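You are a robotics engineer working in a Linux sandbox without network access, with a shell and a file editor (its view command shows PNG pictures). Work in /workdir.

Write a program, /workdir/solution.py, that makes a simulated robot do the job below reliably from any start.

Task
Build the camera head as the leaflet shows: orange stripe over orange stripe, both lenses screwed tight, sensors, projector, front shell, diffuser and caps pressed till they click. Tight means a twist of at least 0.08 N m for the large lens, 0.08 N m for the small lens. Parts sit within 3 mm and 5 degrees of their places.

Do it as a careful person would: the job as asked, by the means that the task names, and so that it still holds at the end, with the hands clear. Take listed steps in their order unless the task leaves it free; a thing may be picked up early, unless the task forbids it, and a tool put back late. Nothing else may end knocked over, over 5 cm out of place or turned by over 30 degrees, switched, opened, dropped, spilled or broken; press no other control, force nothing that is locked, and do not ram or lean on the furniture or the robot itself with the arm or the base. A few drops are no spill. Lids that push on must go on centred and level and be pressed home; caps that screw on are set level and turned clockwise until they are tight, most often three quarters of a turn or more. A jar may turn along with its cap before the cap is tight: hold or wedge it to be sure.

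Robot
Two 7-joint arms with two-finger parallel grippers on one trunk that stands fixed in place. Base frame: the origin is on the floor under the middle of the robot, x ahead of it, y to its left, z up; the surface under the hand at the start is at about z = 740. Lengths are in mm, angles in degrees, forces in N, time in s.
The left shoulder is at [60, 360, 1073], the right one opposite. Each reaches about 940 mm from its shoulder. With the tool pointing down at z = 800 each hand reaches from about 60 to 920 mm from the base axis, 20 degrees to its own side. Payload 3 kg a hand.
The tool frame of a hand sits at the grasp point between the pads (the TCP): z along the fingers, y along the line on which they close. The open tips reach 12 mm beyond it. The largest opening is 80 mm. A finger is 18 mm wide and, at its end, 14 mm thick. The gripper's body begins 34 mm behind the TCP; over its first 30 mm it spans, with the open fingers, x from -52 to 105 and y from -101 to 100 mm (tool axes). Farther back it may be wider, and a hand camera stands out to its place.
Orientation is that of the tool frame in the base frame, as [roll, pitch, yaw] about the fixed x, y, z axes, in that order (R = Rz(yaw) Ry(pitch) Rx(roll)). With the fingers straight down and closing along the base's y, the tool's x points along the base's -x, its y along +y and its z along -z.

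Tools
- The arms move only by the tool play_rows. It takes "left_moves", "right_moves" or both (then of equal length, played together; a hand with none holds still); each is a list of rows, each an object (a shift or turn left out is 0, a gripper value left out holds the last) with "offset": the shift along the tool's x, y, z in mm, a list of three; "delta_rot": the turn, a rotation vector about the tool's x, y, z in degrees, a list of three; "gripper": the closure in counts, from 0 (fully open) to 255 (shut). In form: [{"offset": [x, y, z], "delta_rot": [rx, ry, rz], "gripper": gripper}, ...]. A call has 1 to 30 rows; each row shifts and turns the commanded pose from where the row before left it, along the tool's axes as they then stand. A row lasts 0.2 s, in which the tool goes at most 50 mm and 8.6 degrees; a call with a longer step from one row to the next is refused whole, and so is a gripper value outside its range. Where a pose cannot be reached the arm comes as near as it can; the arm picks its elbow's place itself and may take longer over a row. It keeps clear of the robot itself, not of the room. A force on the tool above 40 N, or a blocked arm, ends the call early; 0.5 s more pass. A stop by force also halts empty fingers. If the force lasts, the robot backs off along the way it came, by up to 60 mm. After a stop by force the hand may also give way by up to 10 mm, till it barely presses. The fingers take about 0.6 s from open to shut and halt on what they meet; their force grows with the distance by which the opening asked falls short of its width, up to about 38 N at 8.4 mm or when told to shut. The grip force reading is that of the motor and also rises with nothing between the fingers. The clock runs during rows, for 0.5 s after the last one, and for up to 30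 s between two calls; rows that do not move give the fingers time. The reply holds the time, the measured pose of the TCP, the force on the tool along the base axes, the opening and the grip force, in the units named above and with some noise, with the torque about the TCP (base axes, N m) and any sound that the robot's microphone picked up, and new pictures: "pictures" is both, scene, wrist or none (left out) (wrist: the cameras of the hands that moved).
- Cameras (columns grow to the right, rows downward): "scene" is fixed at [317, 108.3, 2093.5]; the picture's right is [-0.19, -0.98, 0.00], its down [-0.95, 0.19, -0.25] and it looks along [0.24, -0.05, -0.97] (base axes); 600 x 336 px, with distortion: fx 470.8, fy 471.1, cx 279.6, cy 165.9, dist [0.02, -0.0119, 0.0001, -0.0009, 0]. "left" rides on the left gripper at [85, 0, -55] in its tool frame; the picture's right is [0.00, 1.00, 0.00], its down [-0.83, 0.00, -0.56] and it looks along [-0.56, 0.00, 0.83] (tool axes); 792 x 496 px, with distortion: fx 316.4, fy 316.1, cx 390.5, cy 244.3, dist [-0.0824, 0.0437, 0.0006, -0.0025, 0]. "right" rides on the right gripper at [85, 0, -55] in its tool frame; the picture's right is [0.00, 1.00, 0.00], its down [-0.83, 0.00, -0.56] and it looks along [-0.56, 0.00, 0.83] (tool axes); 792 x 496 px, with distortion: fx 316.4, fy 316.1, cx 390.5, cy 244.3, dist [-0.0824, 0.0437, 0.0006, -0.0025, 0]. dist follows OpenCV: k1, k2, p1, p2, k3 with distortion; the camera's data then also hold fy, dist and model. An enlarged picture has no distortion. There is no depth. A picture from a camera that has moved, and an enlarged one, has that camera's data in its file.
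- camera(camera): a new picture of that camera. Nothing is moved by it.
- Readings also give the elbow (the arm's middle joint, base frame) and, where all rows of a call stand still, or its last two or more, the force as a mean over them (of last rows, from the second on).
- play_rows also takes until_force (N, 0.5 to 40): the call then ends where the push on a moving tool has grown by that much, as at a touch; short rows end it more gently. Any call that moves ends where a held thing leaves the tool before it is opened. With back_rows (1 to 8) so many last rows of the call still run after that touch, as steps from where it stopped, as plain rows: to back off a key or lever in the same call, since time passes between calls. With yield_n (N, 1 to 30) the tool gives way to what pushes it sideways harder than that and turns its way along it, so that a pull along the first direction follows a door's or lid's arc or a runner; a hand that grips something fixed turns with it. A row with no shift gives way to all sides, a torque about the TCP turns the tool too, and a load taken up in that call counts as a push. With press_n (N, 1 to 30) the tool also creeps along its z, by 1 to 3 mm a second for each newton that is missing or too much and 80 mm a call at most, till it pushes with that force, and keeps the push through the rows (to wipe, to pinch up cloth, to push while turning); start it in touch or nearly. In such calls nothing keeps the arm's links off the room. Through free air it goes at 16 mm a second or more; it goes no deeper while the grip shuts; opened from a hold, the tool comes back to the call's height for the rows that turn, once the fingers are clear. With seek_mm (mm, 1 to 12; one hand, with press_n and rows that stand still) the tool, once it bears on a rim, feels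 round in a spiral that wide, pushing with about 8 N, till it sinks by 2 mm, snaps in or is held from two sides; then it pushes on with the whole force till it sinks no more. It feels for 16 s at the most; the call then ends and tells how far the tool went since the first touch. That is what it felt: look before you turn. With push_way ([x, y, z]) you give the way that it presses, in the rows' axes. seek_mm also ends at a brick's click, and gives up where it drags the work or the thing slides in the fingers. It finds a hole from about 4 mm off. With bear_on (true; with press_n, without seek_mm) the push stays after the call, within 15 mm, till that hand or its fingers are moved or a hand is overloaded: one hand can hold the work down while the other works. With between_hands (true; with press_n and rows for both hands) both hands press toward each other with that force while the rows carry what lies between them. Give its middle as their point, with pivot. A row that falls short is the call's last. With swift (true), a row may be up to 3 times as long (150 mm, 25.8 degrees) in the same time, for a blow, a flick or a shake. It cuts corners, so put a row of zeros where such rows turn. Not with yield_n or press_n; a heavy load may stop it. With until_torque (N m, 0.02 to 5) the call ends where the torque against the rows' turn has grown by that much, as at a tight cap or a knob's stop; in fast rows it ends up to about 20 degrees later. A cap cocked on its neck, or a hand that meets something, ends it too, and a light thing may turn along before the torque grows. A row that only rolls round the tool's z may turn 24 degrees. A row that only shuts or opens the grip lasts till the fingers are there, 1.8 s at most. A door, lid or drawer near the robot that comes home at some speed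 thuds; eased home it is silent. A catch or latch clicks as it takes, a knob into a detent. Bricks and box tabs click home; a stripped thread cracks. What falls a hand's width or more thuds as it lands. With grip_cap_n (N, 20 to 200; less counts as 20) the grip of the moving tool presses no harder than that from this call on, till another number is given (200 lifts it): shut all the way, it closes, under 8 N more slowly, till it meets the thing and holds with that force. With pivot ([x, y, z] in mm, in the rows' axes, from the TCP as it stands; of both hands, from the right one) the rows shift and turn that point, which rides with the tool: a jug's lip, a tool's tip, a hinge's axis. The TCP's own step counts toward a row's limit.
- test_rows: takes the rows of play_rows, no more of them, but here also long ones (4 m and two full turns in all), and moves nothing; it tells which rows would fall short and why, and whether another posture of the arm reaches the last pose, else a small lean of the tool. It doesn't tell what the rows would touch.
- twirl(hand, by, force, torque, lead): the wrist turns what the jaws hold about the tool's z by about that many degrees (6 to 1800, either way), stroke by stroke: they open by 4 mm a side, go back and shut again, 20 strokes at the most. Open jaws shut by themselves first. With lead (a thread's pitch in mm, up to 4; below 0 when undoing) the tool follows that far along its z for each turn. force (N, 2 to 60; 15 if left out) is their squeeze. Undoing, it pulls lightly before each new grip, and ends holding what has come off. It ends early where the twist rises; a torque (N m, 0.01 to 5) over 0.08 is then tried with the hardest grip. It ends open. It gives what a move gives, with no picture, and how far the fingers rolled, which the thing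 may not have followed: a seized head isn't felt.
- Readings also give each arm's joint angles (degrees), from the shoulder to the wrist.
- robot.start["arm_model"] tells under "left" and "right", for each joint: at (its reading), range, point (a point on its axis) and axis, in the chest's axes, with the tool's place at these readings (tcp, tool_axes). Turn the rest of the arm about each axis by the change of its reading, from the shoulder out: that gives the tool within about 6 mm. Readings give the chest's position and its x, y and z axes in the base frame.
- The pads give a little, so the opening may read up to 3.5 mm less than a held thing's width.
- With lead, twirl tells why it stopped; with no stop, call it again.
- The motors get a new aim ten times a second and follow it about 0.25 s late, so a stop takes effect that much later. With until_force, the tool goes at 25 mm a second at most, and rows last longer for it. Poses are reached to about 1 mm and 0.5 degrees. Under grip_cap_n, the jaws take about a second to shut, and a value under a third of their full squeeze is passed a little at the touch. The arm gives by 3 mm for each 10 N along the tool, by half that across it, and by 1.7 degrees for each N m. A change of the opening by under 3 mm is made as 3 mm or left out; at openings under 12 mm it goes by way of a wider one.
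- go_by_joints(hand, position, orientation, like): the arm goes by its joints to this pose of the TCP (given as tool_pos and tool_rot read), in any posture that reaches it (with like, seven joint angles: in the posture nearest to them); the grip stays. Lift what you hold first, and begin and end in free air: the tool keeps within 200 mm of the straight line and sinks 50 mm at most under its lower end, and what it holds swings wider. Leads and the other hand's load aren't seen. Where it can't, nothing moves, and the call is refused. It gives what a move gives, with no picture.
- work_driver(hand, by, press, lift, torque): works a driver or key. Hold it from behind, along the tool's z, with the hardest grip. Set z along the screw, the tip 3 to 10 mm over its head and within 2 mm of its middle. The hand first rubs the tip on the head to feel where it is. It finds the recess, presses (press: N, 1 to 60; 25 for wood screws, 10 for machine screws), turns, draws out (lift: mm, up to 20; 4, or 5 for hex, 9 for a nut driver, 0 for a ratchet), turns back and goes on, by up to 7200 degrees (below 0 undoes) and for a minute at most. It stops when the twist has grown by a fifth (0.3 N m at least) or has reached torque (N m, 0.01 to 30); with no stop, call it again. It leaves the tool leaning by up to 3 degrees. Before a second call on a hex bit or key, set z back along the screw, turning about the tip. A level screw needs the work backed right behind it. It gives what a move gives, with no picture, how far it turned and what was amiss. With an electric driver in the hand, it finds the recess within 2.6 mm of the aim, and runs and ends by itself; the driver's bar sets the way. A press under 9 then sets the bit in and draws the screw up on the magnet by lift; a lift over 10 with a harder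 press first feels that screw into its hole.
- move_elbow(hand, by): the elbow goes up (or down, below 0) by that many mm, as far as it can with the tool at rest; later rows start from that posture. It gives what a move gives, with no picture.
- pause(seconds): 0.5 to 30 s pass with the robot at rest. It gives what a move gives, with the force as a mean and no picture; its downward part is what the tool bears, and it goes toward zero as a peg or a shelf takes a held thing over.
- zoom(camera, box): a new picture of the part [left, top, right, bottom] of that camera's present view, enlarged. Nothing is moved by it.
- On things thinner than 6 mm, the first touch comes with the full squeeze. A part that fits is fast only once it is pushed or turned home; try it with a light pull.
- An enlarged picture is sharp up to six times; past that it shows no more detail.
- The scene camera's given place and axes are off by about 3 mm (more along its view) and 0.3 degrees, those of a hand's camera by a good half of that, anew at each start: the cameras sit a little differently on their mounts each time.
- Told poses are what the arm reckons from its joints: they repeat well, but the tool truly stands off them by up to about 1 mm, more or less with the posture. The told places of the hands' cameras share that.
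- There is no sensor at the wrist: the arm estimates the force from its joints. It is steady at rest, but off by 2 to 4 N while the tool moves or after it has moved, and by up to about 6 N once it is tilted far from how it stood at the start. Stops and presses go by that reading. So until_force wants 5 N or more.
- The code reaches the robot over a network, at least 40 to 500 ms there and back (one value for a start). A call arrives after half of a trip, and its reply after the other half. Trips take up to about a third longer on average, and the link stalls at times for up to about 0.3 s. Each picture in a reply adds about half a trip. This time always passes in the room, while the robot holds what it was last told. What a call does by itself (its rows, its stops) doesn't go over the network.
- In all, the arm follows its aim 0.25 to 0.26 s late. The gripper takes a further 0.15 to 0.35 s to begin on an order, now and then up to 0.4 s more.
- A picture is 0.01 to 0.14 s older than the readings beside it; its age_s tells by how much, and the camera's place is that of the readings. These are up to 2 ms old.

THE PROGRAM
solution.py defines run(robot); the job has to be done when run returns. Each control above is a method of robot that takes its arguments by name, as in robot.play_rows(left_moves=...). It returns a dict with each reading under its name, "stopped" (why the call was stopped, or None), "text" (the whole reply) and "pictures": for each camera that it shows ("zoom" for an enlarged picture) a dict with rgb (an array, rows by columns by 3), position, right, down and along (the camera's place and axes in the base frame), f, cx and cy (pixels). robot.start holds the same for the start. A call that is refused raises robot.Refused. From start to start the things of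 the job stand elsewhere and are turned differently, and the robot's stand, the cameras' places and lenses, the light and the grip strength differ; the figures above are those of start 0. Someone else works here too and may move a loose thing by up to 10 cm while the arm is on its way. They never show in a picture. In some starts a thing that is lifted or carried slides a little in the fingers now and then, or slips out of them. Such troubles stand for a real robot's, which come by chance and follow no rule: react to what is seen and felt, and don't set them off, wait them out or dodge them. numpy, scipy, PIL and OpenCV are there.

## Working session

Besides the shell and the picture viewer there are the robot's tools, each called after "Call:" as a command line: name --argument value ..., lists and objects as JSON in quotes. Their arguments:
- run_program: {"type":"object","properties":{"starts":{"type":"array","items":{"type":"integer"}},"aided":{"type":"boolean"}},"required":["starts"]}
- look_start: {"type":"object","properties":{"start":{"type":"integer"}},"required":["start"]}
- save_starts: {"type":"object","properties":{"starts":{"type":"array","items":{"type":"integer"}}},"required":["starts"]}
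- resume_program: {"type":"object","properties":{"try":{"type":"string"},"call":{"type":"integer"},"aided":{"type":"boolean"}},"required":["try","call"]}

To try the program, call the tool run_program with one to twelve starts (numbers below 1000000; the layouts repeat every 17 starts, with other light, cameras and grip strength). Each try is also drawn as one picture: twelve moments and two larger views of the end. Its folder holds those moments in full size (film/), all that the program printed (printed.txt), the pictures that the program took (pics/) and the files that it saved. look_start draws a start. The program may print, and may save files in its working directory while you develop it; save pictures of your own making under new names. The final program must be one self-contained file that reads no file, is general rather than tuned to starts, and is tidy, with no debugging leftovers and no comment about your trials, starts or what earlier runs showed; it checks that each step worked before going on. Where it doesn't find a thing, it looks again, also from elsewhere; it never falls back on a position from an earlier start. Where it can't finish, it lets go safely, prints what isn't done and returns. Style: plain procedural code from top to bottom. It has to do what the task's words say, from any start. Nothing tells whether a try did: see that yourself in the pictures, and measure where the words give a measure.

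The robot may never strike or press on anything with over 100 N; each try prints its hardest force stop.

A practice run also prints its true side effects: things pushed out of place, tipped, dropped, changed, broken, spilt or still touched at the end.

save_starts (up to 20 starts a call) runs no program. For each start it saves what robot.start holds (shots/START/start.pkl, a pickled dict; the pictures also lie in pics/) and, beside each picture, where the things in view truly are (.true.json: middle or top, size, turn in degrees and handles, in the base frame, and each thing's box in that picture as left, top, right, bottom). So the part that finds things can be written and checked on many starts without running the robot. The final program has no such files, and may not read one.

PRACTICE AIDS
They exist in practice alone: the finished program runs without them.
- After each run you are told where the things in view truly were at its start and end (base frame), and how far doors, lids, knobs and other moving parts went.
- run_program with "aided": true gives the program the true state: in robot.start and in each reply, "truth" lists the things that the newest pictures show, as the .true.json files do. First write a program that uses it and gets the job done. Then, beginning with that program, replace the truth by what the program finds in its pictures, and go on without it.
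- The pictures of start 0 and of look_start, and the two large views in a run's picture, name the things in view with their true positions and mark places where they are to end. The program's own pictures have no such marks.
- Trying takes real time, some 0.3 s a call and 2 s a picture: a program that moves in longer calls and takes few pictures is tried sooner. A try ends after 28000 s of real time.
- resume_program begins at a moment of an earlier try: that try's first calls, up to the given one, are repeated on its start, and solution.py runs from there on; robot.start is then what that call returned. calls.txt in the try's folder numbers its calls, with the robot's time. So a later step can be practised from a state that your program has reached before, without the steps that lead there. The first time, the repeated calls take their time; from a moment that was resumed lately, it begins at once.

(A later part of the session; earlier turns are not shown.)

```bash
cd /workdir; grep -v "found\|plan " runs/016_start105/log.txt | cut -c1-210
```

```text
6 calibrated left 0.98 [-1.76 0.39 -0.22]
11 calibrated right 1.0 [0.5 0.2 -1.64]
41 inspect back shell 0.96 (541.5 -86.0 740.0 y-11.8) [0.3 1.2 0.4]
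41 stripe 0.097 #1
41 ===== heat block
47 inspect heat block 1.0 (734.1 -70.8 740.0 y154.2) [-0.5 -1.5 -0.7]
52 at grip 0.9 [-0.2 0.1] [-0.16 0.07 0.02]
55 gripped 29.2 30.6
55 in hand 0.98 [0.03 -0.06 -0.15]
60 inspect back shell 0.93 (541.7 -86.3 740.1 y-11.8) [0.2 -0.2 0]
62 seat 0.84 [-0.02 -0.02 0.39 0.01]
62 in hand 0.95 [0.02 -0.04 -0.14]
66 touch (0, 0) 0.88 [-0.33 0.31] [-0.13 0.21] [-2 0.3 1.4] False
66 home heat block 0.87 False
70 seated heat block 0.93 0.91 [-0.04 -0.02 0.74] (541.7 -85.8 740.1 y-11.8)
70 ===== circuit board
75 inspect circuit board 0.97 (561.1 57.9 740.0 y130.4) [0.7 0 0.1]
80 at grip 0.95 [-0.1 0.1] [-0.02 0.01 0.08]
83 gripped 35.6 31.6
83 in hand 0.95 [0 -0.07 0.15]
90 inspect back shell 0.87 (541.9 -87.1 740.1 y-11.8) [0.5 -1.2 0.1]
92 inspect back shell 0.87 (541.6 -86.3 740.1 y-11.8) [-0.4 0.7 -0.1]
92 seat 0.86 [0.04 -0.31 0.54 0.02]
94 in hand 0.88 [-0.01 0.02 0.12]
98 touch (0, 0) 2.89 [0.34 0.09] [0.54 -0.11] [-1.1 0.8 2.3] False
98 home circuit board 2.89 False
102 seated circuit board 0.81 0.84 [0.03 -0.08 1.51] (541.7 -86.5 740.1 y-11.8)
102 ===== depth sensor
107 inspect depth sensor 0.99 (685.8 -8.8 740.0 y2.3) [0.4 -0.3 1.5]
112 at grip 0.96 [0.6 0.2] [-0.09 0.07 0.48]
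114 gripped 23.4 31.7
114 in hand 0.93 [-0.17 -0.07 0.22]
119 inspect back shell 0.73 (541.9 -86.7 740.2 y-11.8) [0.3 -0.1 0]
121 seat 0.77 [-0.12 -0.07 1.38 0.09]
121 in hand 0.94 [-0.15 -0.05 0.26]
125 touch (0, 0) 0.94 [-0.39 0.47] [0.51 0.47] [-2 -1.5 1.6] False
130 press 29.3 23.4 781.2 True
130 home depth sensor -0.26 True
134 seated depth sensor 0.67 0.98 [0.01 0.08 1.24] (542.0 -86.4 740.2 y-11.8)
134 ===== dot projector
144 inspect dot projector 0.98 (697.7 159.9 740.0 y61.1) [1.7 0.2 -1]
150 at grip 0.95 [-0.2 -0.6] [0.08 0.06 0.53]
152 gripped 23.6 30.8
152 in hand 0.95 [-0.31 -0.27 0.32]
158 inspect back shell 0.75 (542.3 -86.3 740.2 y-11.9) [0.2 0.2 -0.1]
160 seat 0.9 [-0.41 0.18 1.52 0.04]
160 in hand 0.97 [-0.42 -0.16 0.36]
165 touch (0, 0) 1.03 [-0.51 0.12] [0.09 -0.58] [0.8 1.6 0.6] False
169 press 28.3 18.8 781.5 True
169 home dot projector -0.47 True
173 seated dot projector 0.73 0.98 [0.01 -0.05 0.98] (542.4 -86.6 740.2 y-11.8)
173 ===== colour sensor
180 inspect colour sensor 0.96 (753.6 238.2 740.0 y69.9) [-0.2 0.8 0]
185 at grip 0.97 [0.1 -0.3] [0.13 0.01 0.24]
187 gripped 23.4 31.2
187 in hand 0.95 [0.32 -0.37 -0.13]
193 inspect back shell 0.78 (541.9 -86.4 740.2 y-11.8) [-0.5 0.2 0.1]
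195 seat 0.87 [-0.21 -0.16 1.79 -0.02]
195 in hand 0.96 [0.12 -0.21 0.01]
199 touch (0, 0) 6.25 [-0.45 0.38] [0.45 -0.42] [1.5 2.2 0.8] False
201 set down colour sensor (540.0 20.0 740.0 y-176.9)
205 in hand 0.97 [0.37 -0.39 -0.2]
217 inspect colour sensor 0.95 (540.5 20.7 740.0 y-176.9) [-0.5 -0.7 0]
222 at grip 0.95 [0.9 0.2] [-0.13 0.06 0.69]
224 gripped 23.6 30.7
224 in hand 0.94 [-0.27 0.44 0.29]
229 inspect back shell 0.83 (541.8 -86.5 740.2 y-11.7) [-0.1 -0.1 0]
231 seat 0.87 [-0.21 -0.16 1.63 -0.05]
231 in hand 0.95 [-0.13 0.38 0.31]
235 touch (0, 0) 1.07 [0.07 0.65] [0.47 -0.35] [1 -0.1 2.1] False
240 press 30.0 19.9 782.6 True
240 home colour sensor 0.07 True
244 seated colour sensor 0.88 0.93 [-0.01 0.05 0.87] (542.2 -86.5 740.2 y-11.8)
244 ===== front shell
256 inspect front shell 0.97 (504.6 -356.2 740.0 y-62.9) [-0.9 0.3 -0.2]
261 at grip 0.95 [0.2 -0.2] [0.03 0.07 -0.21]
263 gripped 54.0 31.1
263 in hand 0.95 [0.05 0.01 0]
268 inspect back shell 0.94 (541.6 -85.8 740.2 y-11.5) [-0.7 0.6 0.3]
270 inspect back shell 0.96 (541.8 -87.0 740.2 y-11.7) [0.5 -1.1 -0.2]
270 seat 0.92 [0.02 0.48 0.83 0.14]
273 in hand 0.89 [0.08 0.26 0.21]
278 touch (0, 0) 0.11 [0.5 -0.17] [0 0.03] [-3.1 -1.6 2.7] False
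282 press 33.7 25.5 782.0 False
282 home front shell -0.19 False
286 seated front shell 1.0 0.9 [0.05 -0.13 0.61] (541.6 -86.3 740.2 y-11.7)
286 ===== first bumper
293 inspect first bumper 0.99 (528.4 180.5 740.0 y59.2) [1.2 0.3 0.2]
298 at grip 0.95 [0.1 0.7] [-0.16 -0.05 0.6]
301 gripped 47.8 30.5
301 in hand 0.81 [-0.33 0.19 -0.08]
307 inspect back shell 0.9 (542.1 -86.1 740.2 y-11.5) [0.4 0.3 0.1]
309 seat 0.94 [0.03 -0.34 1.37 -0.05]
309 in hand 0.81 [-0.44 0.27 0.03]
317 touch (0, 0) 21.59 [-0.5 -0.02] [-0.6 0.68] [-2.9 -1.4 2.1] False
320 press 14.0 12.1 802.0 False
320 home first bumper 20.29 False
324 seated first bumper 0.93 1.0 [0 -0.03 -0.13] (541.5 -86.3 740.2 y-11.5)
324 ===== second bumper
330 inspect second bumper 0.99 (505.5 -221.1 740.0 y72.6) [1.2 -0.3 0.3]
335 at grip 0.94 [0.1 0.5] [-0.04 -0.06 0.41]
338 gripped 47.6 31.2
338 in hand 0.82 [0.04 -0.15 0.05]
344 inspect back shell 0.98 (542.8 -87.0 740.2 y-11.7) [1.4 -0.4 -0.2]
346 seat 0.85 [0.12 -0.17 0.6 0.06]
346 in hand 0.8 [0.04 -0.08 -0.03]
351 touch (0, 0) 41.67 [0.46 0.49] [0.86 0.79] [-2.7 1.3 3.7] False
357 touch (1, 0) 41.57 [0.58 0.09] [1.18 -0.01] [-1.9 -0.2 3.4] False
363 touch (-1, 0) 41.67 [0.94 0.19] [1.34 0.39] [-2.8 -0.5 4.3] False
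369 touch (0, 1) 41.77 [0.46 0.11] [1.46 0.41] [-1.3 0.8 4.3] False
375 touch (0, -1) 41.47 [0.36 -0.03] [1.16 0.37] [-2.2 -0.9 4.2] False
376 set down second bumper (560.0 20.0 740.0 y-11.6)
380 in hand 0.79 [-0.09 0.02 0.14]
389 inspect second bumper 0.99 (560.5 20.4 740.0 y-11.4) [0.4 0.5 0.2]
394 at grip 0.93 [0.4 -0.1] [-0.05 0.02 0.3]
397 gripped 47.8 30.9
397 in hand 0.82 [0.08 -0.1 0.15]
402 inspect back shell 1.0 (542.2 -86.8 740.2 y-11.3) [-0.6 0 0.4]
404 seat 0.89 [0.09 0.16 1.14 0.1]
404 in hand 0.75 [0.14 -0.13 -0.05]
411 touch (0, 0) 21.82 [0.81 0.02] [0.81 -0.08] [-1.7 0.4 4.3] False
413 press 12.3 10.2 802.4 False
413 home second bumper 21.12 False
418 seated second bumper 0.9 1.0 [0 -0.01 0.13] (542.2 -86.5 740.2 y-11.6)
418 ===== small lens
423 inspect small lens 0.83 (683.1 -298.3 740.0 y0.0) [0.7 0.3 0]
428 at grip 0.96 [0.9 0.3] [0.33 0.37 0.37]
430 gripped 23.2 31.1
430 in hand 0.94 [0.37 0.18 0.19]
435 inspect back shell 0.98 (542.3 -86.3 740.2 y-11.7) [0.1 0.2 -0.1]
437 seat 0.89 [-0.13 -0.11 0.71 0.1]
437 in hand 0.91 [0.22 0.26 0.12]
441 touch (0, 0) 4.91 [0.21 -0.31] [0.81 -0.01] [-3 0.7 3.5] False
492 twirl (579.0 -94.3 810.9 y-12.3) ['fingers rolled: 720.0', 'strokes: 6']
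552 twirl (578.6 -94.8 812.0 y52.5) ['fingers rolled: 683.0', 'strokes: 7', 'stopped: the twist at the wrist rose to the torque asked for']
552 home small lens 4.73 False
556 seated small lens 0.81 0.85 [0.11 -0.04 1.38] (541.6 -86.3 740.3 y-11.7)
556 ===== large lens
560 inspect large lens 0.94 (582.4 -211.8 740.0 y0.0) [-0.2 0.4 0]
565 at grip 0.92 [-0.1 0.3] [-0.1 0.1 0.1]
568 gripped 29.4 31.1
568 in hand 0.91 [-0.33 0.18 -0.13]
573 inspect back shell 0.74 (542.1 -86.9 740.3 y-11.6) [0.7 -0.5 0.1]
575 seat 0.88 [-0.03 0 0.57 0.03]
575 in hand 0.95 [-0.3 0.18 -0.1]
579 touch (0, 0) 4.76 [0.06 -0.04] [0.16 0.36] [-1.1 -1.8 1.9] False
633 twirl (504.7 -79.7 815.3 y-11.8) ['fingers rolled: 720.0', 'strokes: 6']
696 twirl (504.6 -79.8 816.2 y51.0) ['fingers rolled: 679.0', 'strokes: 7', 'stopped: the twist at the wrist rose to the torque asked for']
696 home large lens 4.26 False
699 seated large lens 0.69 0.94 [0.02 -0.02 0.38] (542.1 -87.0 740.3 y-11.3)
699 ===== diffuser
705 inspect diffuser 0.86 (742.6 -277.6 740.0 y0.0) [1.7 0.7 0]
710 at grip 0.96 [-0.3 0.3] [-0.14 0.11 0.05]
712 gripped 16.8 30.8
712 in hand 1.0 [0.7 -0.64 0.32]
714 set down diffuser (580.0 0.0 740.0 y24.9)
720 in hand 0.99 [0.45 -0.46 0.26]
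737 inspect diffuser 0.95 (579.2 -0.2 740.0 y24.9) [-0.8 0.1 0]
742 at grip 0.95 [0.1 -0.6] [0.08 0.09 0.51]
744 gripped 16.6 31.1
744 in hand 1.0 [0.41 -0.62 -0.01]
750 inspect back shell 0.86 (542.0 -87.3 740.3 y-11.1) [-0.1 -0.3 0.1]
752 seat 0.9 [-0.04 0.05 0.46 0.16]
752 in hand 1.0 [0.18 -0.45 0.05]
756 touch (0, 0) 4.86 [0.04 -0.07] [1.04 -0.47] [2.1 0.1 2.6] False
760 touch (1, 0) 4.76 [0.46 -0.28] [0.66 -0.28] [2.1 0.9 2.1] False
764 touch (-1, 0) 2.26 [0.42 -0.36] [0.92 -0.36] [1 0.4 1.6] False
769 press 25.7 17.4 804.8 True
769 home diffuser -0.55 True
773 seated diffuser 0.75 0.85 [-0.01 0.02 0.88] (541.6 -87.5 740.3 y-11.3)
773 ===== large cap
783 inspect large cap 0.95 (744.3 -220.7 740.0 y-0.0) [0.4 1 0]
788 at grip 0.96 [-0.5 -0.1] [-0.24 0.19 -0.38]
791 gripped 35.2 30.8
791 in hand 0.95 [-0.1 -0.17 0.08]
796 inspect back shell 0.79 (542.3 -87.8 740.3 y-11.3) [0.6 -0.1 0]
799 seat 0.87 [0.48 0.1 0.13 0]
799 in hand 0.93 [-0.06 -0.21 0.31]
803 touch (0, 0) 1.67 [-0.6 0.11] [0.2 0.61] [-1.8 -0.3 3] False
805 press 13.3 12.1 829.0 True
805 home large cap 0.27 True
810 seated large cap 0.84 0.78 [-0.01 0.02 -0.1] (542.9 -87.8 740.3 y-11.2)
810 ===== small cap
815 inspect small cap 0.99 (811.8 -336.8 740.0 y0.0) [0.3 0.5 0]
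820 at grip 0.97 [-0.5 0.2] [0.14 0.08 -0.49]
822 gripped 29.0 31.0
822 in hand 0.98 [0.46 -0.41 0.47]
828 inspect back shell 0.89 (542.7 -87.9 740.3 y-11.2) [-0.2 -0.1 0]
830 seat 0.93 [-0.15 0.04 0.97 0]
830 in hand 0.99 [0.31 -0.29 0.43]
835 touch (0, 0) 0.51 [0.09 -0.02] [0.39 0.58] [-1.5 -0.8 7.5] False
836 press 18.0 11.3 821.9 True
836 home small cap -0.79 True
840 seated small cap 0.85 0.82 [-0.01 0.05 0.3] (542.0 -87.5 740.4 y-11.3)
```

```bash
cd /workdir && grep "plan diffuser" runs/016_start105/log.txt; grep -v "found\|inspect\|in hand\|gripped\|at grip" runs/016_start102/log.txt | cut -c1-170 | sed -n '4,75p'
```

```text
699 plan diffuser True 24.7 right (45, 0)
727 plan diffuser True 30.1 left (-120, 0)
43 ===== heat block
43 plan heat block True 15.8 left (-90, 0)
70 seat 0.93 [0.04 0.07 0.62 0.02]
74 touch (0, 0) 0.45 [-0.05 0.05] [-0.05 0.05] [0.8 -0.3 -0.2] False
74 home heat block 0.45 False
78 seated heat block 0.94 0.93 [-0.06 0.02 0.27] (718.0 29.1 740.1 y-6.4)
78 ===== circuit board
78 plan circuit board True 27.1 left (0, 0)
99 seat 0.89 [-0.12 -0.23 0.35 0.12]
106 touch (0, 0) 3.21 [-0.02 0.31] [0.18 0.11] [1.3 0.2 -1.7] False
106 home circuit board 3.21 False
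110 seated circuit board 0.82 0.89 [0.01 0.02 1.43] (718.4 29.5 740.1 y-6.4)
110 ===== depth sensor
110 plan depth sensor True 10.9 left (0, 0)
120 NOT THERE depth sensor (720.6 133.7 757.5 y0.5) (720.5 133.5 757.0 y0.5)
124 plan depth sensor False 15.1 left (-90, -8)
138 set down depth sensor (560.0 60.0 740.0 y29.1)
142 SLID depth sensor [0 0 2.9 0 1 0]
148 plan depth sensor True 15.7 left (180, 0)
170 seat 0.85 [-0.02 0.04 1.4 0.31]
175 touch (0, 0) 0.85 [-0.45 0.45] [0.45 -0.25] [0.6 0 -1.2] False
179 press 31.7 16.4 782.3 False
179 home depth sensor 0.55 False
184 seated depth sensor 0.73 0.98 [-0.01 -0.17 1.77] (718.6 29.4 740.2 y-6.4)
184 ===== dot projector
184 plan dot projector True 15.4 left (180, 0)
206 seat 0.87 [-0.57 0.02 1.51 0.3]
211 touch (0, 0) 1.55 [0.18 0.39] [0.38 -0.41] [0.6 -1.3 -1.2] False
215 press 31.7 14.9 782.7 False
215 home dot projector 1.25 False
220 seated dot projector 0.71 0.98 [0.02 -0.11 2.99] (718.6 29.0 740.2 y-6.4)
220 ===== colour sensor
220 plan colour sensor True 22.6 left (180, 0)
239 set down colour sensor (560.0 60.0 740.0 y123.6)
243 SLID colour sensor [0 0 3.6 0 0.2 0]
264 stripe 0.092 #5
264 plan colour sensor True 21.9 left (180, 0)
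290 seat 0.96 [-0.22 0.73 0.92 -0.82]
295 touch (0, 0) 1.46 [-0.4 -0.03] [-0.1 -0.13] [1.7 0 -1.1] False
299 press 32.0 16.0 781.9 False
299 home colour sensor 1.16 False
303 seated colour sensor 0.75 0.95 [0 -0.15 2.56] (719.3 29.0 740.0 y-6.4)
303 ===== front shell
303 plan front shell True 14.3 right (180, 0)
330 seat 0.85 [0.58 -1.17 1.94 -0.66]
338 touch (0, 0) -0.34 [-0.4 0.19] [-0.1 0.09] [-0.1 -0.7 1.6] False
341 press 34.0 14.2 782.7 False
341 home front shell -0.44 False
345 seated front shell 0.0 0.73 [-0.01 -0.12 1.82] (717.6 30.9 740.1 y-5.3) #8
345 ===== first bumper
345 plan first bumper True 24.9 right (180, 0)
367 seat 0.0 [0 0 0 0] #9
367 set down first bumper (540.0 60.0 740.0 y174.0)
376 plan first bumper True 21.6 right (180, 0)
394 seat 0.0 [0 0 0 0] #10
394 set down first bumper (540.0 60.0 740.0 y174.1)
404 plan first bumper True 21.5 right (180, 0)
422 seat 0.0 [0 0 0 0] #11
422 set down first bumper (540.0 60.0 740.0 y174.2)
432 plan first bumper True 21.5 right (180, 0)
449 seat 0.0 [0 0 0 0] #12
449 set down first bumper (540.0 60.0 740.0 y174.0)
452 SLID first bumper [-1.9 -0.1 1 0 2.1 0]
460 plan first bumper True 21.6 right (180, 0)
470 stopped stopped in row 1 (right hand): the force on the tool passed its limit at 40 N (the readings are from after the stop); the commanded pose is now the measured o
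477 seat 0.0 [0 0 0 0] #13
477 set down first bumper (540.0 60.0 740.0 y174.0)
486 plan first bumper True 21.5 right (180, 0)
496 stopped stopped in row 1 (right hand): the force on the tool passed its limit at 40 N (the readings are from after the stop); the commanded pose is now the measured o
503 seat 0.0 [0 0 0 0] #14
503 set down first bumper (540.0 60.0 740.0 y174.1)
513 plan first bumper True 21.6 right (180, 0)
```

```bash
cd /workdir && awk '$1>45' runs/016_start112/log.txt | grep -v "inspect back\|gripped\| seat 0" | cut -c1-150 | head -120
```

```text
48 inspect small lens 0.46 (641.5 -62.2 752.0 y172.4 lean90) [0 -4.5 0] #2
69 found small lens 0.67 (639.8 -64.2 752.0 y179.9 lean90) 3
69 aside small lens 27.7
74 inspect small lens 0.9 (640.1 -62.2 752.0 y-176.4 lean90) [0 -2 0]
79 at grip 0.96 [0.2 0] [-0.04 0.02 0.37]
82 in hand 0.96 [0.21 -0.11 0.05]
84 set down small lens (573.2 47.2 752.0 y-151.4 lean90)
87 in hand 0.98 [0.17 -0.1 -0.03]
95 plan heat block True 16.0 left (-90, 0)
105 inspect heat block 1.0 (659.7 473.0 740.0 y109.6) [0.4 -1 -0.9]
110 at grip 0.9 [0.5 0.3] [-0.11 0.03 0.53]
113 in hand 0.93 [0.18 0.18 -0.16]
122 in hand 0.98 [0.16 0.19 -0.21]
126 touch (0, 0) 0.65 [-0.42 0.01] [-0.22 0.01] [2.1 1.5 3.4] False
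126 home heat block 0.65 False
130 seated heat block 0.72 0.94 [0.05 -0.02 0.11] (663.0 60.5 740.1 y-95.9)
130 ===== circuit board
130 plan circuit board True 37.6 left (0, 0)
136 inspect circuit board 0.97 (476.7 218.7 740.0 y-28.5) [-0.1 -0.1 0]
142 at grip 0.9 [0.5 -0.5] [-0.12 -0.05 0.59]
145 in hand 0.91 [-0.37 0.11 0.15]
156 in hand 0.9 [-0.36 0.17 0.15]
160 touch (0, 0) 3.58 [0.05 -0.58] [0.45 0.12] [1.7 -0.1 2.7] False
160 home circuit board 3.58 False
164 seated circuit board 0.93 0.86 [0.04 -0.01 1.74] (662.6 60.7 740.2 y-95.8)
164 ===== depth sensor
164 plan depth sensor True 14.6 left (0, 0)
172 inspect depth sensor 1.0 (738.2 112.9 740.0 y16.5) [1.6 0.4 0.9]
177 at grip 0.96 [0.5 0] [-0.06 -0.08 0.4]
180 in hand 0.95 [0.6 -0.42 0.49]
188 in hand 0.95 [0.12 -0.1 0.02]
193 touch (0, 0) 1.06 [0.07 -0.17] [0.47 -0.57] [-0.2 0.7 2.4] False
198 press 28.7 20.9 781.3 True
198 home depth sensor -0.24 True
202 seated depth sensor 0.78 0.92 [0 0.07 1.2] (662.5 60.3 740.2 y-95.9)
202 ===== dot projector
202 plan dot projector False 5.8 left (-90, 0)
208 inspect dot projector 0.99 (756.8 223.8 740.0 y56.1) [0.3 -0.6 -0.5]
214 at grip 0.95 [0.6 -0.2] [-0.02 0.12 0.46]
216 in hand 0.94 [-0.09 -0.07 0.28]
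218 set down dot projector (420.0 20.0 740.0 y-44.0)
221 stopped stopped in row 11 (left hand): the held thing left the tool; the commanded pose is now the measured one
221 DROPPED dot projector 0.0 (585.9 121.5 813.6 y-84.6)
256 found dot projector 0.54 (713.5 201.1 740.0 y57.0) 6
256 plan dot projector True 14.0 left (180, 0)
263 inspect dot projector 0.38 (712.4 199.7 740.0 y62.8) [-1.7 0.2 5.8] #3
287 found dot projector 0.54 (713.5 201.0 740.0 y57.3) 6
287 plan dot projector True 14.0 left (180, 0)
294 inspect dot projector 0.38 (709.6 200.9 740.0 y62.5) [-2.2 3.3 5.2] #4
318 found dot projector 0.55 (713.4 200.8 740.0 y57.0) 6
318 plan dot projector True 14.0 left (180, 0)
325 inspect dot projector 0.41 (712.3 199.7 740.0 y62.9) [-1.5 0.3 5.8] #5
349 found dot projector 0.54 (713.5 200.8 740.0 y57.3) 6
349 plan dot projector True 14.0 left (180, 0)
356 inspect dot projector 0.4 (712.5 199.7 740.0 y62.8) [-1.5 0.2 5.5] #6
380 found dot projector 0.55 (713.4 200.9 740.0 y57.1) 6
380 plan dot projector True 14.0 left (180, 0)
388 inspect dot projector 0.41 (710.1 200.9 740.0 y62.5) [-1.8 2.8 5.4] #7
419 found dot projector 0.54 (713.5 200.8 740.0 y57.1) 7
419 plan dot projector True 15.0 left (180, 0)
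429 inspect dot projector 0.42 (712.2 199.5 740.0 y62.9) [-1.8 0.3 5.8] #8
453 found dot projector 0.56 (713.3 200.9 740.0 y57.3) 6
453 plan dot projector True 14.0 left (180, 0)
460 inspect dot projector 0.42 (712.3 199.7 740.0 y62.9) [-1.5 0.2 5.6] #9
492 found dot projector 0.54 (713.4 200.7 740.0 y57.3) 7
492 plan dot projector True 15.0 left (180, 0)
502 inspect dot projector 0.41 (712.5 199.7 740.0 y62.8) [-1.3 0.2 5.6] #10
516 wide left [-2.8 26.1 -1 0.1 -0.3 -0.1] 692 68
517 wide left [-2.3 25 -0.8 0 -0.3 0] 692 68
526 found dot projector 0.55 (713.5 201.0 740.0 y57.0) 6
526 plan dot projector True 14.0 left (180, 0)
534 inspect dot projector 0.4 (712.4 199.9 740.0 y62.9) [-1.5 0.3 5.9] #11
547 wide left [-3 27.2 -0.3 0 -0.1 -0.1] 692 68
548 wide left [-2.5 26.5 -0.3 0.1 -0.1 -0.1] 692 68
558 found dot projector 0.54 (713.2 201.0 740.0 y57.2) 6
558 plan dot projector True 14.0 left (180, 0)
565 inspect dot projector 0.43 (712.3 199.9 740.0 y63.0) [-1.4 0.1 5.8] #12
579 wide left [-3 27.3 -0.9 0 -0.2 -0.2] 692 68
580 wide left [-2.5 26.1 -0.7 0 -0.1 -0.1] 692 68
590 found dot projector 0.56 (713.3 201.1 740.0 y57.3) 6
590 plan dot projector True 14.0 left (180, 0)
597 inspect dot projector 0.4 (712.6 199.8 740.0 y62.9) [-1.4 -0.1 5.6] #13
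610 wide left [-3.4 29 -0.8 0 0 -0.1] 692 68
611 wide left [-2.9 27.4 -0.7 0 0 -0.1] 692 68
628 found dot projector 0.54 (713.5 201.2 740.0 y57.2) 7
628 plan dot projector True 15.0 left (180, 0)
639 inspect dot projector 0.38 (712.2 199.7 740.0 y62.9) [-1.9 0.2 5.7] #14
652 wide left [-4.1 28.2 0 0.2 0 -0.1] 692 68
653 wide left [-3.1 26.9 0.1 0.2 0 -0.1] 692 68
663 found dot projector 0.56 (713.2 201.5 740.0 y56.8) 6
663 plan dot projector True 14.0 left (180, 0)
670 inspect dot projector 0.39 (712.5 199.7 740.0 y62.9) [-1.9 -0.4 6.1] #15
```

```bash
cd /workdir; ls; wc -l src/*; cat build.sh; cat src/a_geometry.py src/b_models.py
```

```text
__pycache__
build.sh
core.py
d0.py
d1.py
d2.py
d3.py
d4.py
d5.py
dev.py
f1.py
f2.py
f3.py
head.py
layouts.pkl
lib0.py
m1.py
m2.py
m3.py
m4.py
mont.py
off.py
p1.py
p2.py
parts0.py
pics
runs
shots
solution.py
src
src_old
start0
t_cal.py
tab.py
tab.txt
tri.py
x_common.py
x_fit.py
x_hand.py
x_settle.py
x_survey.py
   79 src/a_geometry.py
  225 src/b_models.py
  155 src/c_fit.py
  225 src/c_see.py
  219 src/d_motion.py
  106 src/e_find.py
  159 src/e_plan.py
  293 src/f_task.py
   22 src/z_log.py
 1483 total
cd /workdir; cat src/a_*.py src/b_*.py src/c_fit.py src/c_see.py src/d_*.py src/e_find.py src/e_plan.py src/f_*.py src/z_log.py > solution.py; python3 -m py_compile solution.py && python3 -m pyflakes solution.py 2>/dev/null | head
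"""Builds the camera head: finds the parts with the hand cameras, then fits them in the leaflet's order.

Poses are 4 x 4 matrices, lengths mm, angles degrees. A part's frame lies under its middle, z up.
"""
import itertools

import cv2
import numpy as np
from scipy.optimize import linear_sum_assignment
from scipy.spatial import KDTree
from scipy.spatial.transform import Rotation

TABLE = 740.0

# ---------------------------------------------------------------- poses

X, Y, Z = np.eye(3)
inv = np.linalg.inv
norm = np.linalg.norm


def frame(p=(0, 0, 0), yaw=0.0, pitch=0.0):
    T = np.eye(4)
    T[:3, :3] = Rotation.from_euler('yz', [pitch, yaw], degrees=True).as_matrix()
    T[:3, 3] = p
    return T


def twist(d):
    """The pose for a shift d[:3] and a rotation vector d[3:]."""
    T = np.eye(4)
    T[:3, :3] = Rotation.from_rotvec(np.radians(d[3:])).as_matrix()
    T[:3, 3] = d[:3]
    return T


def untwist(T):
    return np.r_[T[:3, 3], np.degrees(Rotation.from_matrix(T[:3, :3]).as_rotvec())]


def apply(T, points):
    return np.asarray(points, float) @ T[:3, :3].T + T[:3, 3]


def unit(v):
    return v / np.maximum(norm(v, axis=-1, keepdims=True), 1e-9)


def wrap(angle, period=360.0):
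    return (angle + period / 2) % period - period / 2


def yaw_of(T):
    """The turn about the vertical, read from the y axis, which stays level when a pose is pitched."""
    return np.degrees(np.arctan2(-T[0, 1], T[1, 1]))


def lean_of(T):
    return np.degrees(np.arccos(np.clip(T[2, 2], -1, 1)))


def raised(T, dz):
    return frame((0, 0, dz)) @ T


def at_height(T, z):
    return raised(T, z - T[2, 3])


def tool_pose(p, yaw=0.0, tilt=0.0):
    """Fingers down; at yaw 0 the camera is on the robot's side, and a positive tilt lifts it."""
    return frame(p, yaw, 180 + tilt)


def tilt_of(T):
    level = inv(frame(yaw=yaw_of(T))) @ T
    return np.degrees(np.arctan2(-level[0, 2], -level[2, 2]))


# ---------------------------------------------------------------- shapes of the parts


def line(p, q, n1, n2, r=0.0, n=10):
    """Samples of an edge between two faces with the normals n1 and n2, rounded by r."""
    p, q = np.array(p, float), np.array(q, float)
    s = np.linspace(0.08, 0.92, n)[:, None]
    one = np.ones((n, 1))
    return np.hstack([p + s * (q - p) - r * (n1 + n2), one * unit(q - p), one * n1, one * n2, one * r])


def rect(hx, hy, z, face=1, side=1, r=0.0, at=(0, 0), n=(10, 10)):
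    """A level rectangle on a top (face 1) or bottom (-1): a block's rim (side 1), a pocket's (-1) or a mark (0)."""
    x, y = at
    up = face * Z
    out = []
    for s in (-1, 1):
        out.append(line((x - hx, y + s * hy, z), (x + hx, y + s * hy, z), s * side * Y if side else up, up, r, n[0]))
        out.append(line((x + s * hx, y - hy, z), (x + s * hx, y + hy, z), s * side * X if side else up, up, r, n[1]))
    return np.vstack(out)


def posts(hx, hy, z0, z1, r=0.0, at=(0, 0), n=6):
    x, y = at
    return np.vstack([line((x + a * hx, y + b * hy, z0), (x + a * hx, y + b * hy, z1), a * X, b * Y, r, n)
                      for a in (-1, 1) for b in (-1, 1)])


def cuboid(hx, hy, z0, z1, r=0.0, n=(12, 12)):
    return np.vstack([rect(hx, hy, z1, r=r, n=n), rect(hx, hy, z0, -1, r=r, n=n), posts(hx, hy, z0, z1, r, n=8)])


def ring(radius, z, face=1, side=1, r=0.0, at=(0, 0), n=40):
    a = np.linspace(0, 2 * np.pi, n, endpoint=False)
    out = np.stack([np.cos(a), np.sin(a), 0 * a], 1)
    up = np.ones((n, 1)) * face * Z
    n1 = side * out if side else up
    return np.hstack([np.r_[at, z] + radius * out - r * (n1 + up), np.cross(Z, out), n1, up, np.full((n, 1), r)])


def box(hx, hy, z0, z1, at=(0, 0)):
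    return [at[0], at[1], hx, hy, z0, z1, 0]


def drum(radius, z0, z1, at=(0, 0)):
    return [at[0], at[1], radius, radius, z0, z1, 1]


def shape(solids, edges):
    return {'solids': np.array(solids, float), 'edges': np.vstack(edges)}


def moved(model, T):
    """The model shifted, and turned by a half turn or not at all."""
    solids, edges = model['solids'].copy(), model['edges'].copy()
    solids[:, :2] = solids[:, :2] @ T[:2, :2].T + T[:2, 3]
    solids[:, 4:6] += T[2, 3]
    edges[:, :12] = (edges[:, :12].reshape(-1, 3) @ T[:3, :3].T).reshape(-1, 12)
    edges[:, :3] += T[:3, 3]
    return {'solids': solids, 'edges': edges}


def back_shell():
    solids = [box(85.7, 24.7, 0, 2.9)]
    edges = [rect(69.5, 26.8, 13.3, n=(24, 10)), rect(69.5, 26.8, 0, -1, n=(24, 1)), posts(69.5, 26.8, 0, 13.3, n=4),
             rect(63.5, 20.45, 19.6, side=-1, n=(24, 10)), rect(65.1, 22.05, 19.6, side=0, n=(24, 10)),
             rect(85.7, 24.7, 2.9, r=0.9, n=(60, 12)), rect(85.7, 24.7, 0, -1, r=0.9, n=(60, 12)),
             rect(15.7, 13.7, 7, side=-1)]
    for s in (-1, 1):
        solids += [box(69.5, 3.2, 0, 13.3, (0, s * 23.6)), box(9.4, 26.8, 0, 13.3, (s * 60.1, 0)),
                   box(65.1, 1, 0, 19.6, (0, s * 21.45)), box(1, 22.05, 0, 19.6, (s * 64.5, 0)),
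                   box(6.5, 20.5, 0, 15, (s * 57.2, 0)), drum(2.5, 16, 25, (s * 57, -10)),
                   box(1.5, 10, 3, 12.3, (s * 74.9, 0))]
        edges += [line((s * 50.7, -20, 15), (s * 50.7, 20, 15), -s * X, Z), ring(1.5, 26.7, side=0, at=(s * 57, -10), n=10)]
    return shape(solids, edges)


def circuit_board():
    solids = [box(62.5, 18, 0, 7.9)]
    edges = [rect(62.5, 18, 7.9, n=(30, 12)), rect(62.5, 18, 0, -1, n=(24, 12))]
    edges += [ring(3, 7.9, side=-1, at=(x, -10), n=12) for x in (-57, 57)]
    for x, hx, hy in ((-38, 9, 3), (0, 4, 6), (38, 7, 4.5)):
        solids.append(box(hx, hy, 7.9, 14, (x, 0)))
        edges += [rect(hx, hy, 7.9, -1, at=(x, 0), n=(6, 6)), posts(hx, hy, 7.9, 14, at=(x, 0), n=3),
                  rect(hx - 1, hy - 1, 15, at=(x, 0), n=(5, 5))]
    return shape(solids, edges)


def front_shell():
    solids = [box(69.6, 26.9, 0, 36.3)] + [box(1.5, 10, 0, 29, (x, 0)) for x in (-74.9, 74.9)]
    edges = [rect(69.6, 26.9, 36.3, n=(30, 14)), rect(69.5, 26.8, 0, -1, r=0.6, n=(24, 12)), posts(69.5, 26.8, 0, 34, 0.6),
             rect(2.6, 26.8, 36.3, side=0, at=(-59.5, 0), n=(1, 10))]
    edges += [ring(r, 36.3, side=-1, at=(x, 0), n=24) for x, r in ((-38, 9.55), (0, 6.2), (38, 7.55))]
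    return shape(solids, edges)


def end_bumper():
    top = 43.7
    body = cuboid(7.75, 25, 0, top, 0.6, (7, 22))
    edges = [body[(body[:, 0] > 0) | (np.abs(body[:, 1]) > 6)], line((-1.1, -10.5, top), (-1.1, 10.5, top), -X, Z, 0.5)]
    for s in (-1, 1):
        edges += [line((-5.1, s * 10.5, top), (-1.1, s * 10.5, top), -s * Y, Z, 0.5, 4),
                  line((-5.1, s * 10.5, top), (-5.1, s * 5.6, top), X, Z, 0.5, 4),
                  line((-7.75, s * 5.6, top), (-5.1, s * 5.6, top), -s * Y, Z, 0.5, 3)]
    return shape([box(7.75, 25, 0, top)], edges)


def lens(radius, top, thread):
    return shape([drum(radius, 6.3, top - 1), drum(thread, 0, 6.3)],
                 [ring(radius, top + 0.2, r=1.3), ring(radius, 6.3, -1, r=0.6), ring(radius - 2.55, top + 0.2, side=-1),
                  ring(thread, 0, -1, r=0.8, n=20)])


def lens_cap(radius):
    return shape([drum(radius - 0.05, 0.7, 11.5)], [ring(radius - 0.7, 12.3, n=56), ring(radius - 0.05, 0.7, -1, n=56)])


def finger_pads(gap):
    """The edges of the two pads that the hand's own camera sees, in the tool frame."""
    edges = []
    for s in (-1, 1):
        g = gap / 2
        edges += [line((-8.75, s * (g + 1.5), -6), (-8.75, s * (g + 7.6), -6), -X, -Z, n=14),
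                  line((8.75, s * (g + 1.5), 9.07), (8.75, s * (g + 11.3), 9.07), X, Z, n=14),
                  line((-8.75, s * (g + 8.15), -6), (8.75, s * (g + 8.15), -6), -Z, -Z, n=14),
                  line((8.75, s * (g + 9.33), -6), (8.75, s * (g + 9.33), 9.07), X, X, n=14),
                  line((8.75, s * (g + 1.5), -6), (8.75, s * (g + 8.15), -6), X, -Z, n=6)]
    return shape([box(1, 1, -200, -199)], edges)


def hand_solids(gap):
    """Fingers and palm in the tool frame, as far as they hide things from the hand's camera."""
    solids = [box(21, 101, -100, -34)]
    for s in (-1, 1):
        g = gap / 2
        solids += [box(9, 7, -6, 12, (0, s * (g + 7.3))), box(10, 6, -16, -6, (0, s * (g + 13.5))),
                   box(10.5, 7, -25, -16, (0, s * (g + 17))), box(10.5, 6, -34, -25, (0, s * (g + 21)))]
    return np.array(solids, float)


SENSOR = shape([box(12, 12, 0, 15), drum(7.5, 15, 18)], [cuboid(12, 12, 0, 15.1, 1.1), ring(7.5, 18.1), ring(7.5, 15.1, -1)])
BLOCK = shape([box(15, 13, 1, 11)], [rect(15, 13, 11), rect(15, 13, 1.2, -1), posts(15, 13, 1, 11), rect(14, 12, 12.1, side=0)])
DIFFUSER = shape([drum(8.95, 4.4, 14)], [ring(8.95, 14.3), ring(8.95, 4.4, -1), ring(8, 15.2, side=0)])


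def outline(solids):
    """Corner points that span the solids."""
    points = []
    for x, y, hx, hy, z0, z1, is_round in solids:
        a = np.radians(np.arange(0, 360, 22.5) if is_round else np.arange(45, 360, 90))
        xy = np.stack([hx * np.cos(a), hy * np.sin(a)], 1) * (1 if is_round else np.sqrt(2)) + (x, y)
        points += [np.c_[xy, np.full(len(xy), z)] for z in (z0, z1)]
    return np.vstack(points)


def filled(solids):
    """Points all through the solids, some 6 mm apart."""
    points = []
    for x, y, hx, hy, z0, z1, is_round in solids:
        axes = [np.linspace(a, b, int((b - a) / 7) + 2) for a, b in ((-hx, hx), (-hy, hy), (z0, z1))]
        grid = np.array(list(itertools.product(*axes)))
        if is_round:
            grid[:, :2] *= hx / np.maximum(norm(grid[:, :2], axis=1, keepdims=True), hx)
        points.append(grid + (x, y, 0))
    return np.vstack(points)


def part(model, colour, size, turn, grip_z, base=None, seat=(0, 0, 0), rim=0.0, entered=0.0, push=0.0, mark=None):
    """size: length, width, height; turn: the least turn that leaves its looks the same (0: round); grip_z: how high
    the TCP takes it; base: the part that takes it up; seat: x, z and yaw of its place in the back shell; rim: how
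    far above its seat it strikes that part if it is out of line; entered: below what height it has surely gone in;
    push: the most force that it gets for its click; mark: the colour and the place of what tells its ends apart."""
    return {'model': model, 'colour': colour, 'size': size, 'turn': turn, 'grip_z': grip_z, 'base': base,
            'seat': frame((seat[0], 0, seat[1]), seat[2]), 'rim': rim, 'entered': entered, 'push': push, 'mark': mark}


BACK_STRIPE = 'orange', box(6, 28, 2, 14, (-57, 0))
FRONT_STRIPE = 'orange', box(4, 27, 36, 36.3, (-59.5, 0))
CONNECTOR = 'purple', box(9, 3, 8, 15, (-38, 0))
SLOT = 'dark', box(1.5, 9, 43.6, 43.7, (-3.1, 0))

PARTS = {
    'back shell': part(back_shell(), 'grey', (172, 54, 27), 360, 16, mark=BACK_STRIPE),
    'heat block': part(BLOCK, 'orange', (30, 26, 12), 180, 17, 'back shell', (0, 3, 0), 4, 2.2),
    'circuit board': part(circuit_board(), 'blue', (125, 36, 15), 360, 14.5, 'back shell', (0, 15, 0), 12, 6, mark=CONNECTOR),
    'depth sensor': part(SENSOR, 'purple', (24, 24, 18), 90, 17, 'circuit board', (-38, 23, 0), 7, 4, 32),
    'dot projector': part(SENSOR, 'red', (24, 24, 18), 90, 17, 'circuit board', (0, 23, 0), 7, 4, 32),
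    'colour sensor': part(SENSOR, 'yellow', (24, 24, 18), 90, 17, 'circuit board', (38, 23, 0), 7, 4, 32),
    'front shell': part(front_shell(), 'grey', (153, 54, 36), 360, 27, 'back shell', (0, 13.7, 0), 7, 3.5, 34, FRONT_STRIPE),
    'first bumper': part(end_bumper(), 'blue', (16, 50, 44), 360, 37, 'front shell', (-78, 3, 180), 41, 36, mark=SLOT),
    'second bumper': part(end_bumper(), 'blue', (16, 50, 44), 360, 37, 'front shell', (78, 3, 0), 41, 36, mark=SLOT),
    'small lens': part(lens(12, 30, 7), 'silver', (24, 24, 30), 0, 23, 'front shell', (38, 44, 0), 6, 5.4),
    'large lens': part(lens(14.97, 36, 9), 'black', (30, 30, 36), 0, 27, 'front shell', (-38, 44, 0), 6, 5.4),
    'diffuser': part(DIFFUSER, 'red', (18, 18, 15), 0, 18, 'front shell', (0, 46, 0), 4.4, 3.1, 28),
    'large cap': part(lens_cap(18), 'black', (36, 36, 12), 0, 14, 'large lens', (-38, 74, 0), 6, 3.7, 25),
    'small cap': part(lens_cap(15), 'black', (30, 30, 12), 0, 14, 'small lens', (38, 68, 0), 6, 3.7, 25),
}
BASE = 'back shell'

# What the program knows as it goes; run() sets it up.
S = {}


def model_of(name):
    """The part's shape; the back shell's is that of all that has been built on it."""
    if name != BASE:
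        return PARTS[name]['model']
    models = [moved(PARTS[n]['model'], PARTS[n]['seat']) for n in S['fitted']]
    return shape(np.vstack([m['solids'] for m in models]), [m['edges'] for m in models])


def solids_of(name):
    return model_of(name)['solids']


def seat_of(name, turn=0):
    return S['at'][BASE] @ PARTS[name]['seat'] @ frame(yaw=turn)


def middle_of(name, T):
    return apply(T, (0, 0, PARTS[name]['size'][2] / 2))


def upright(T):
    return T[2, 2] > 0.9
```

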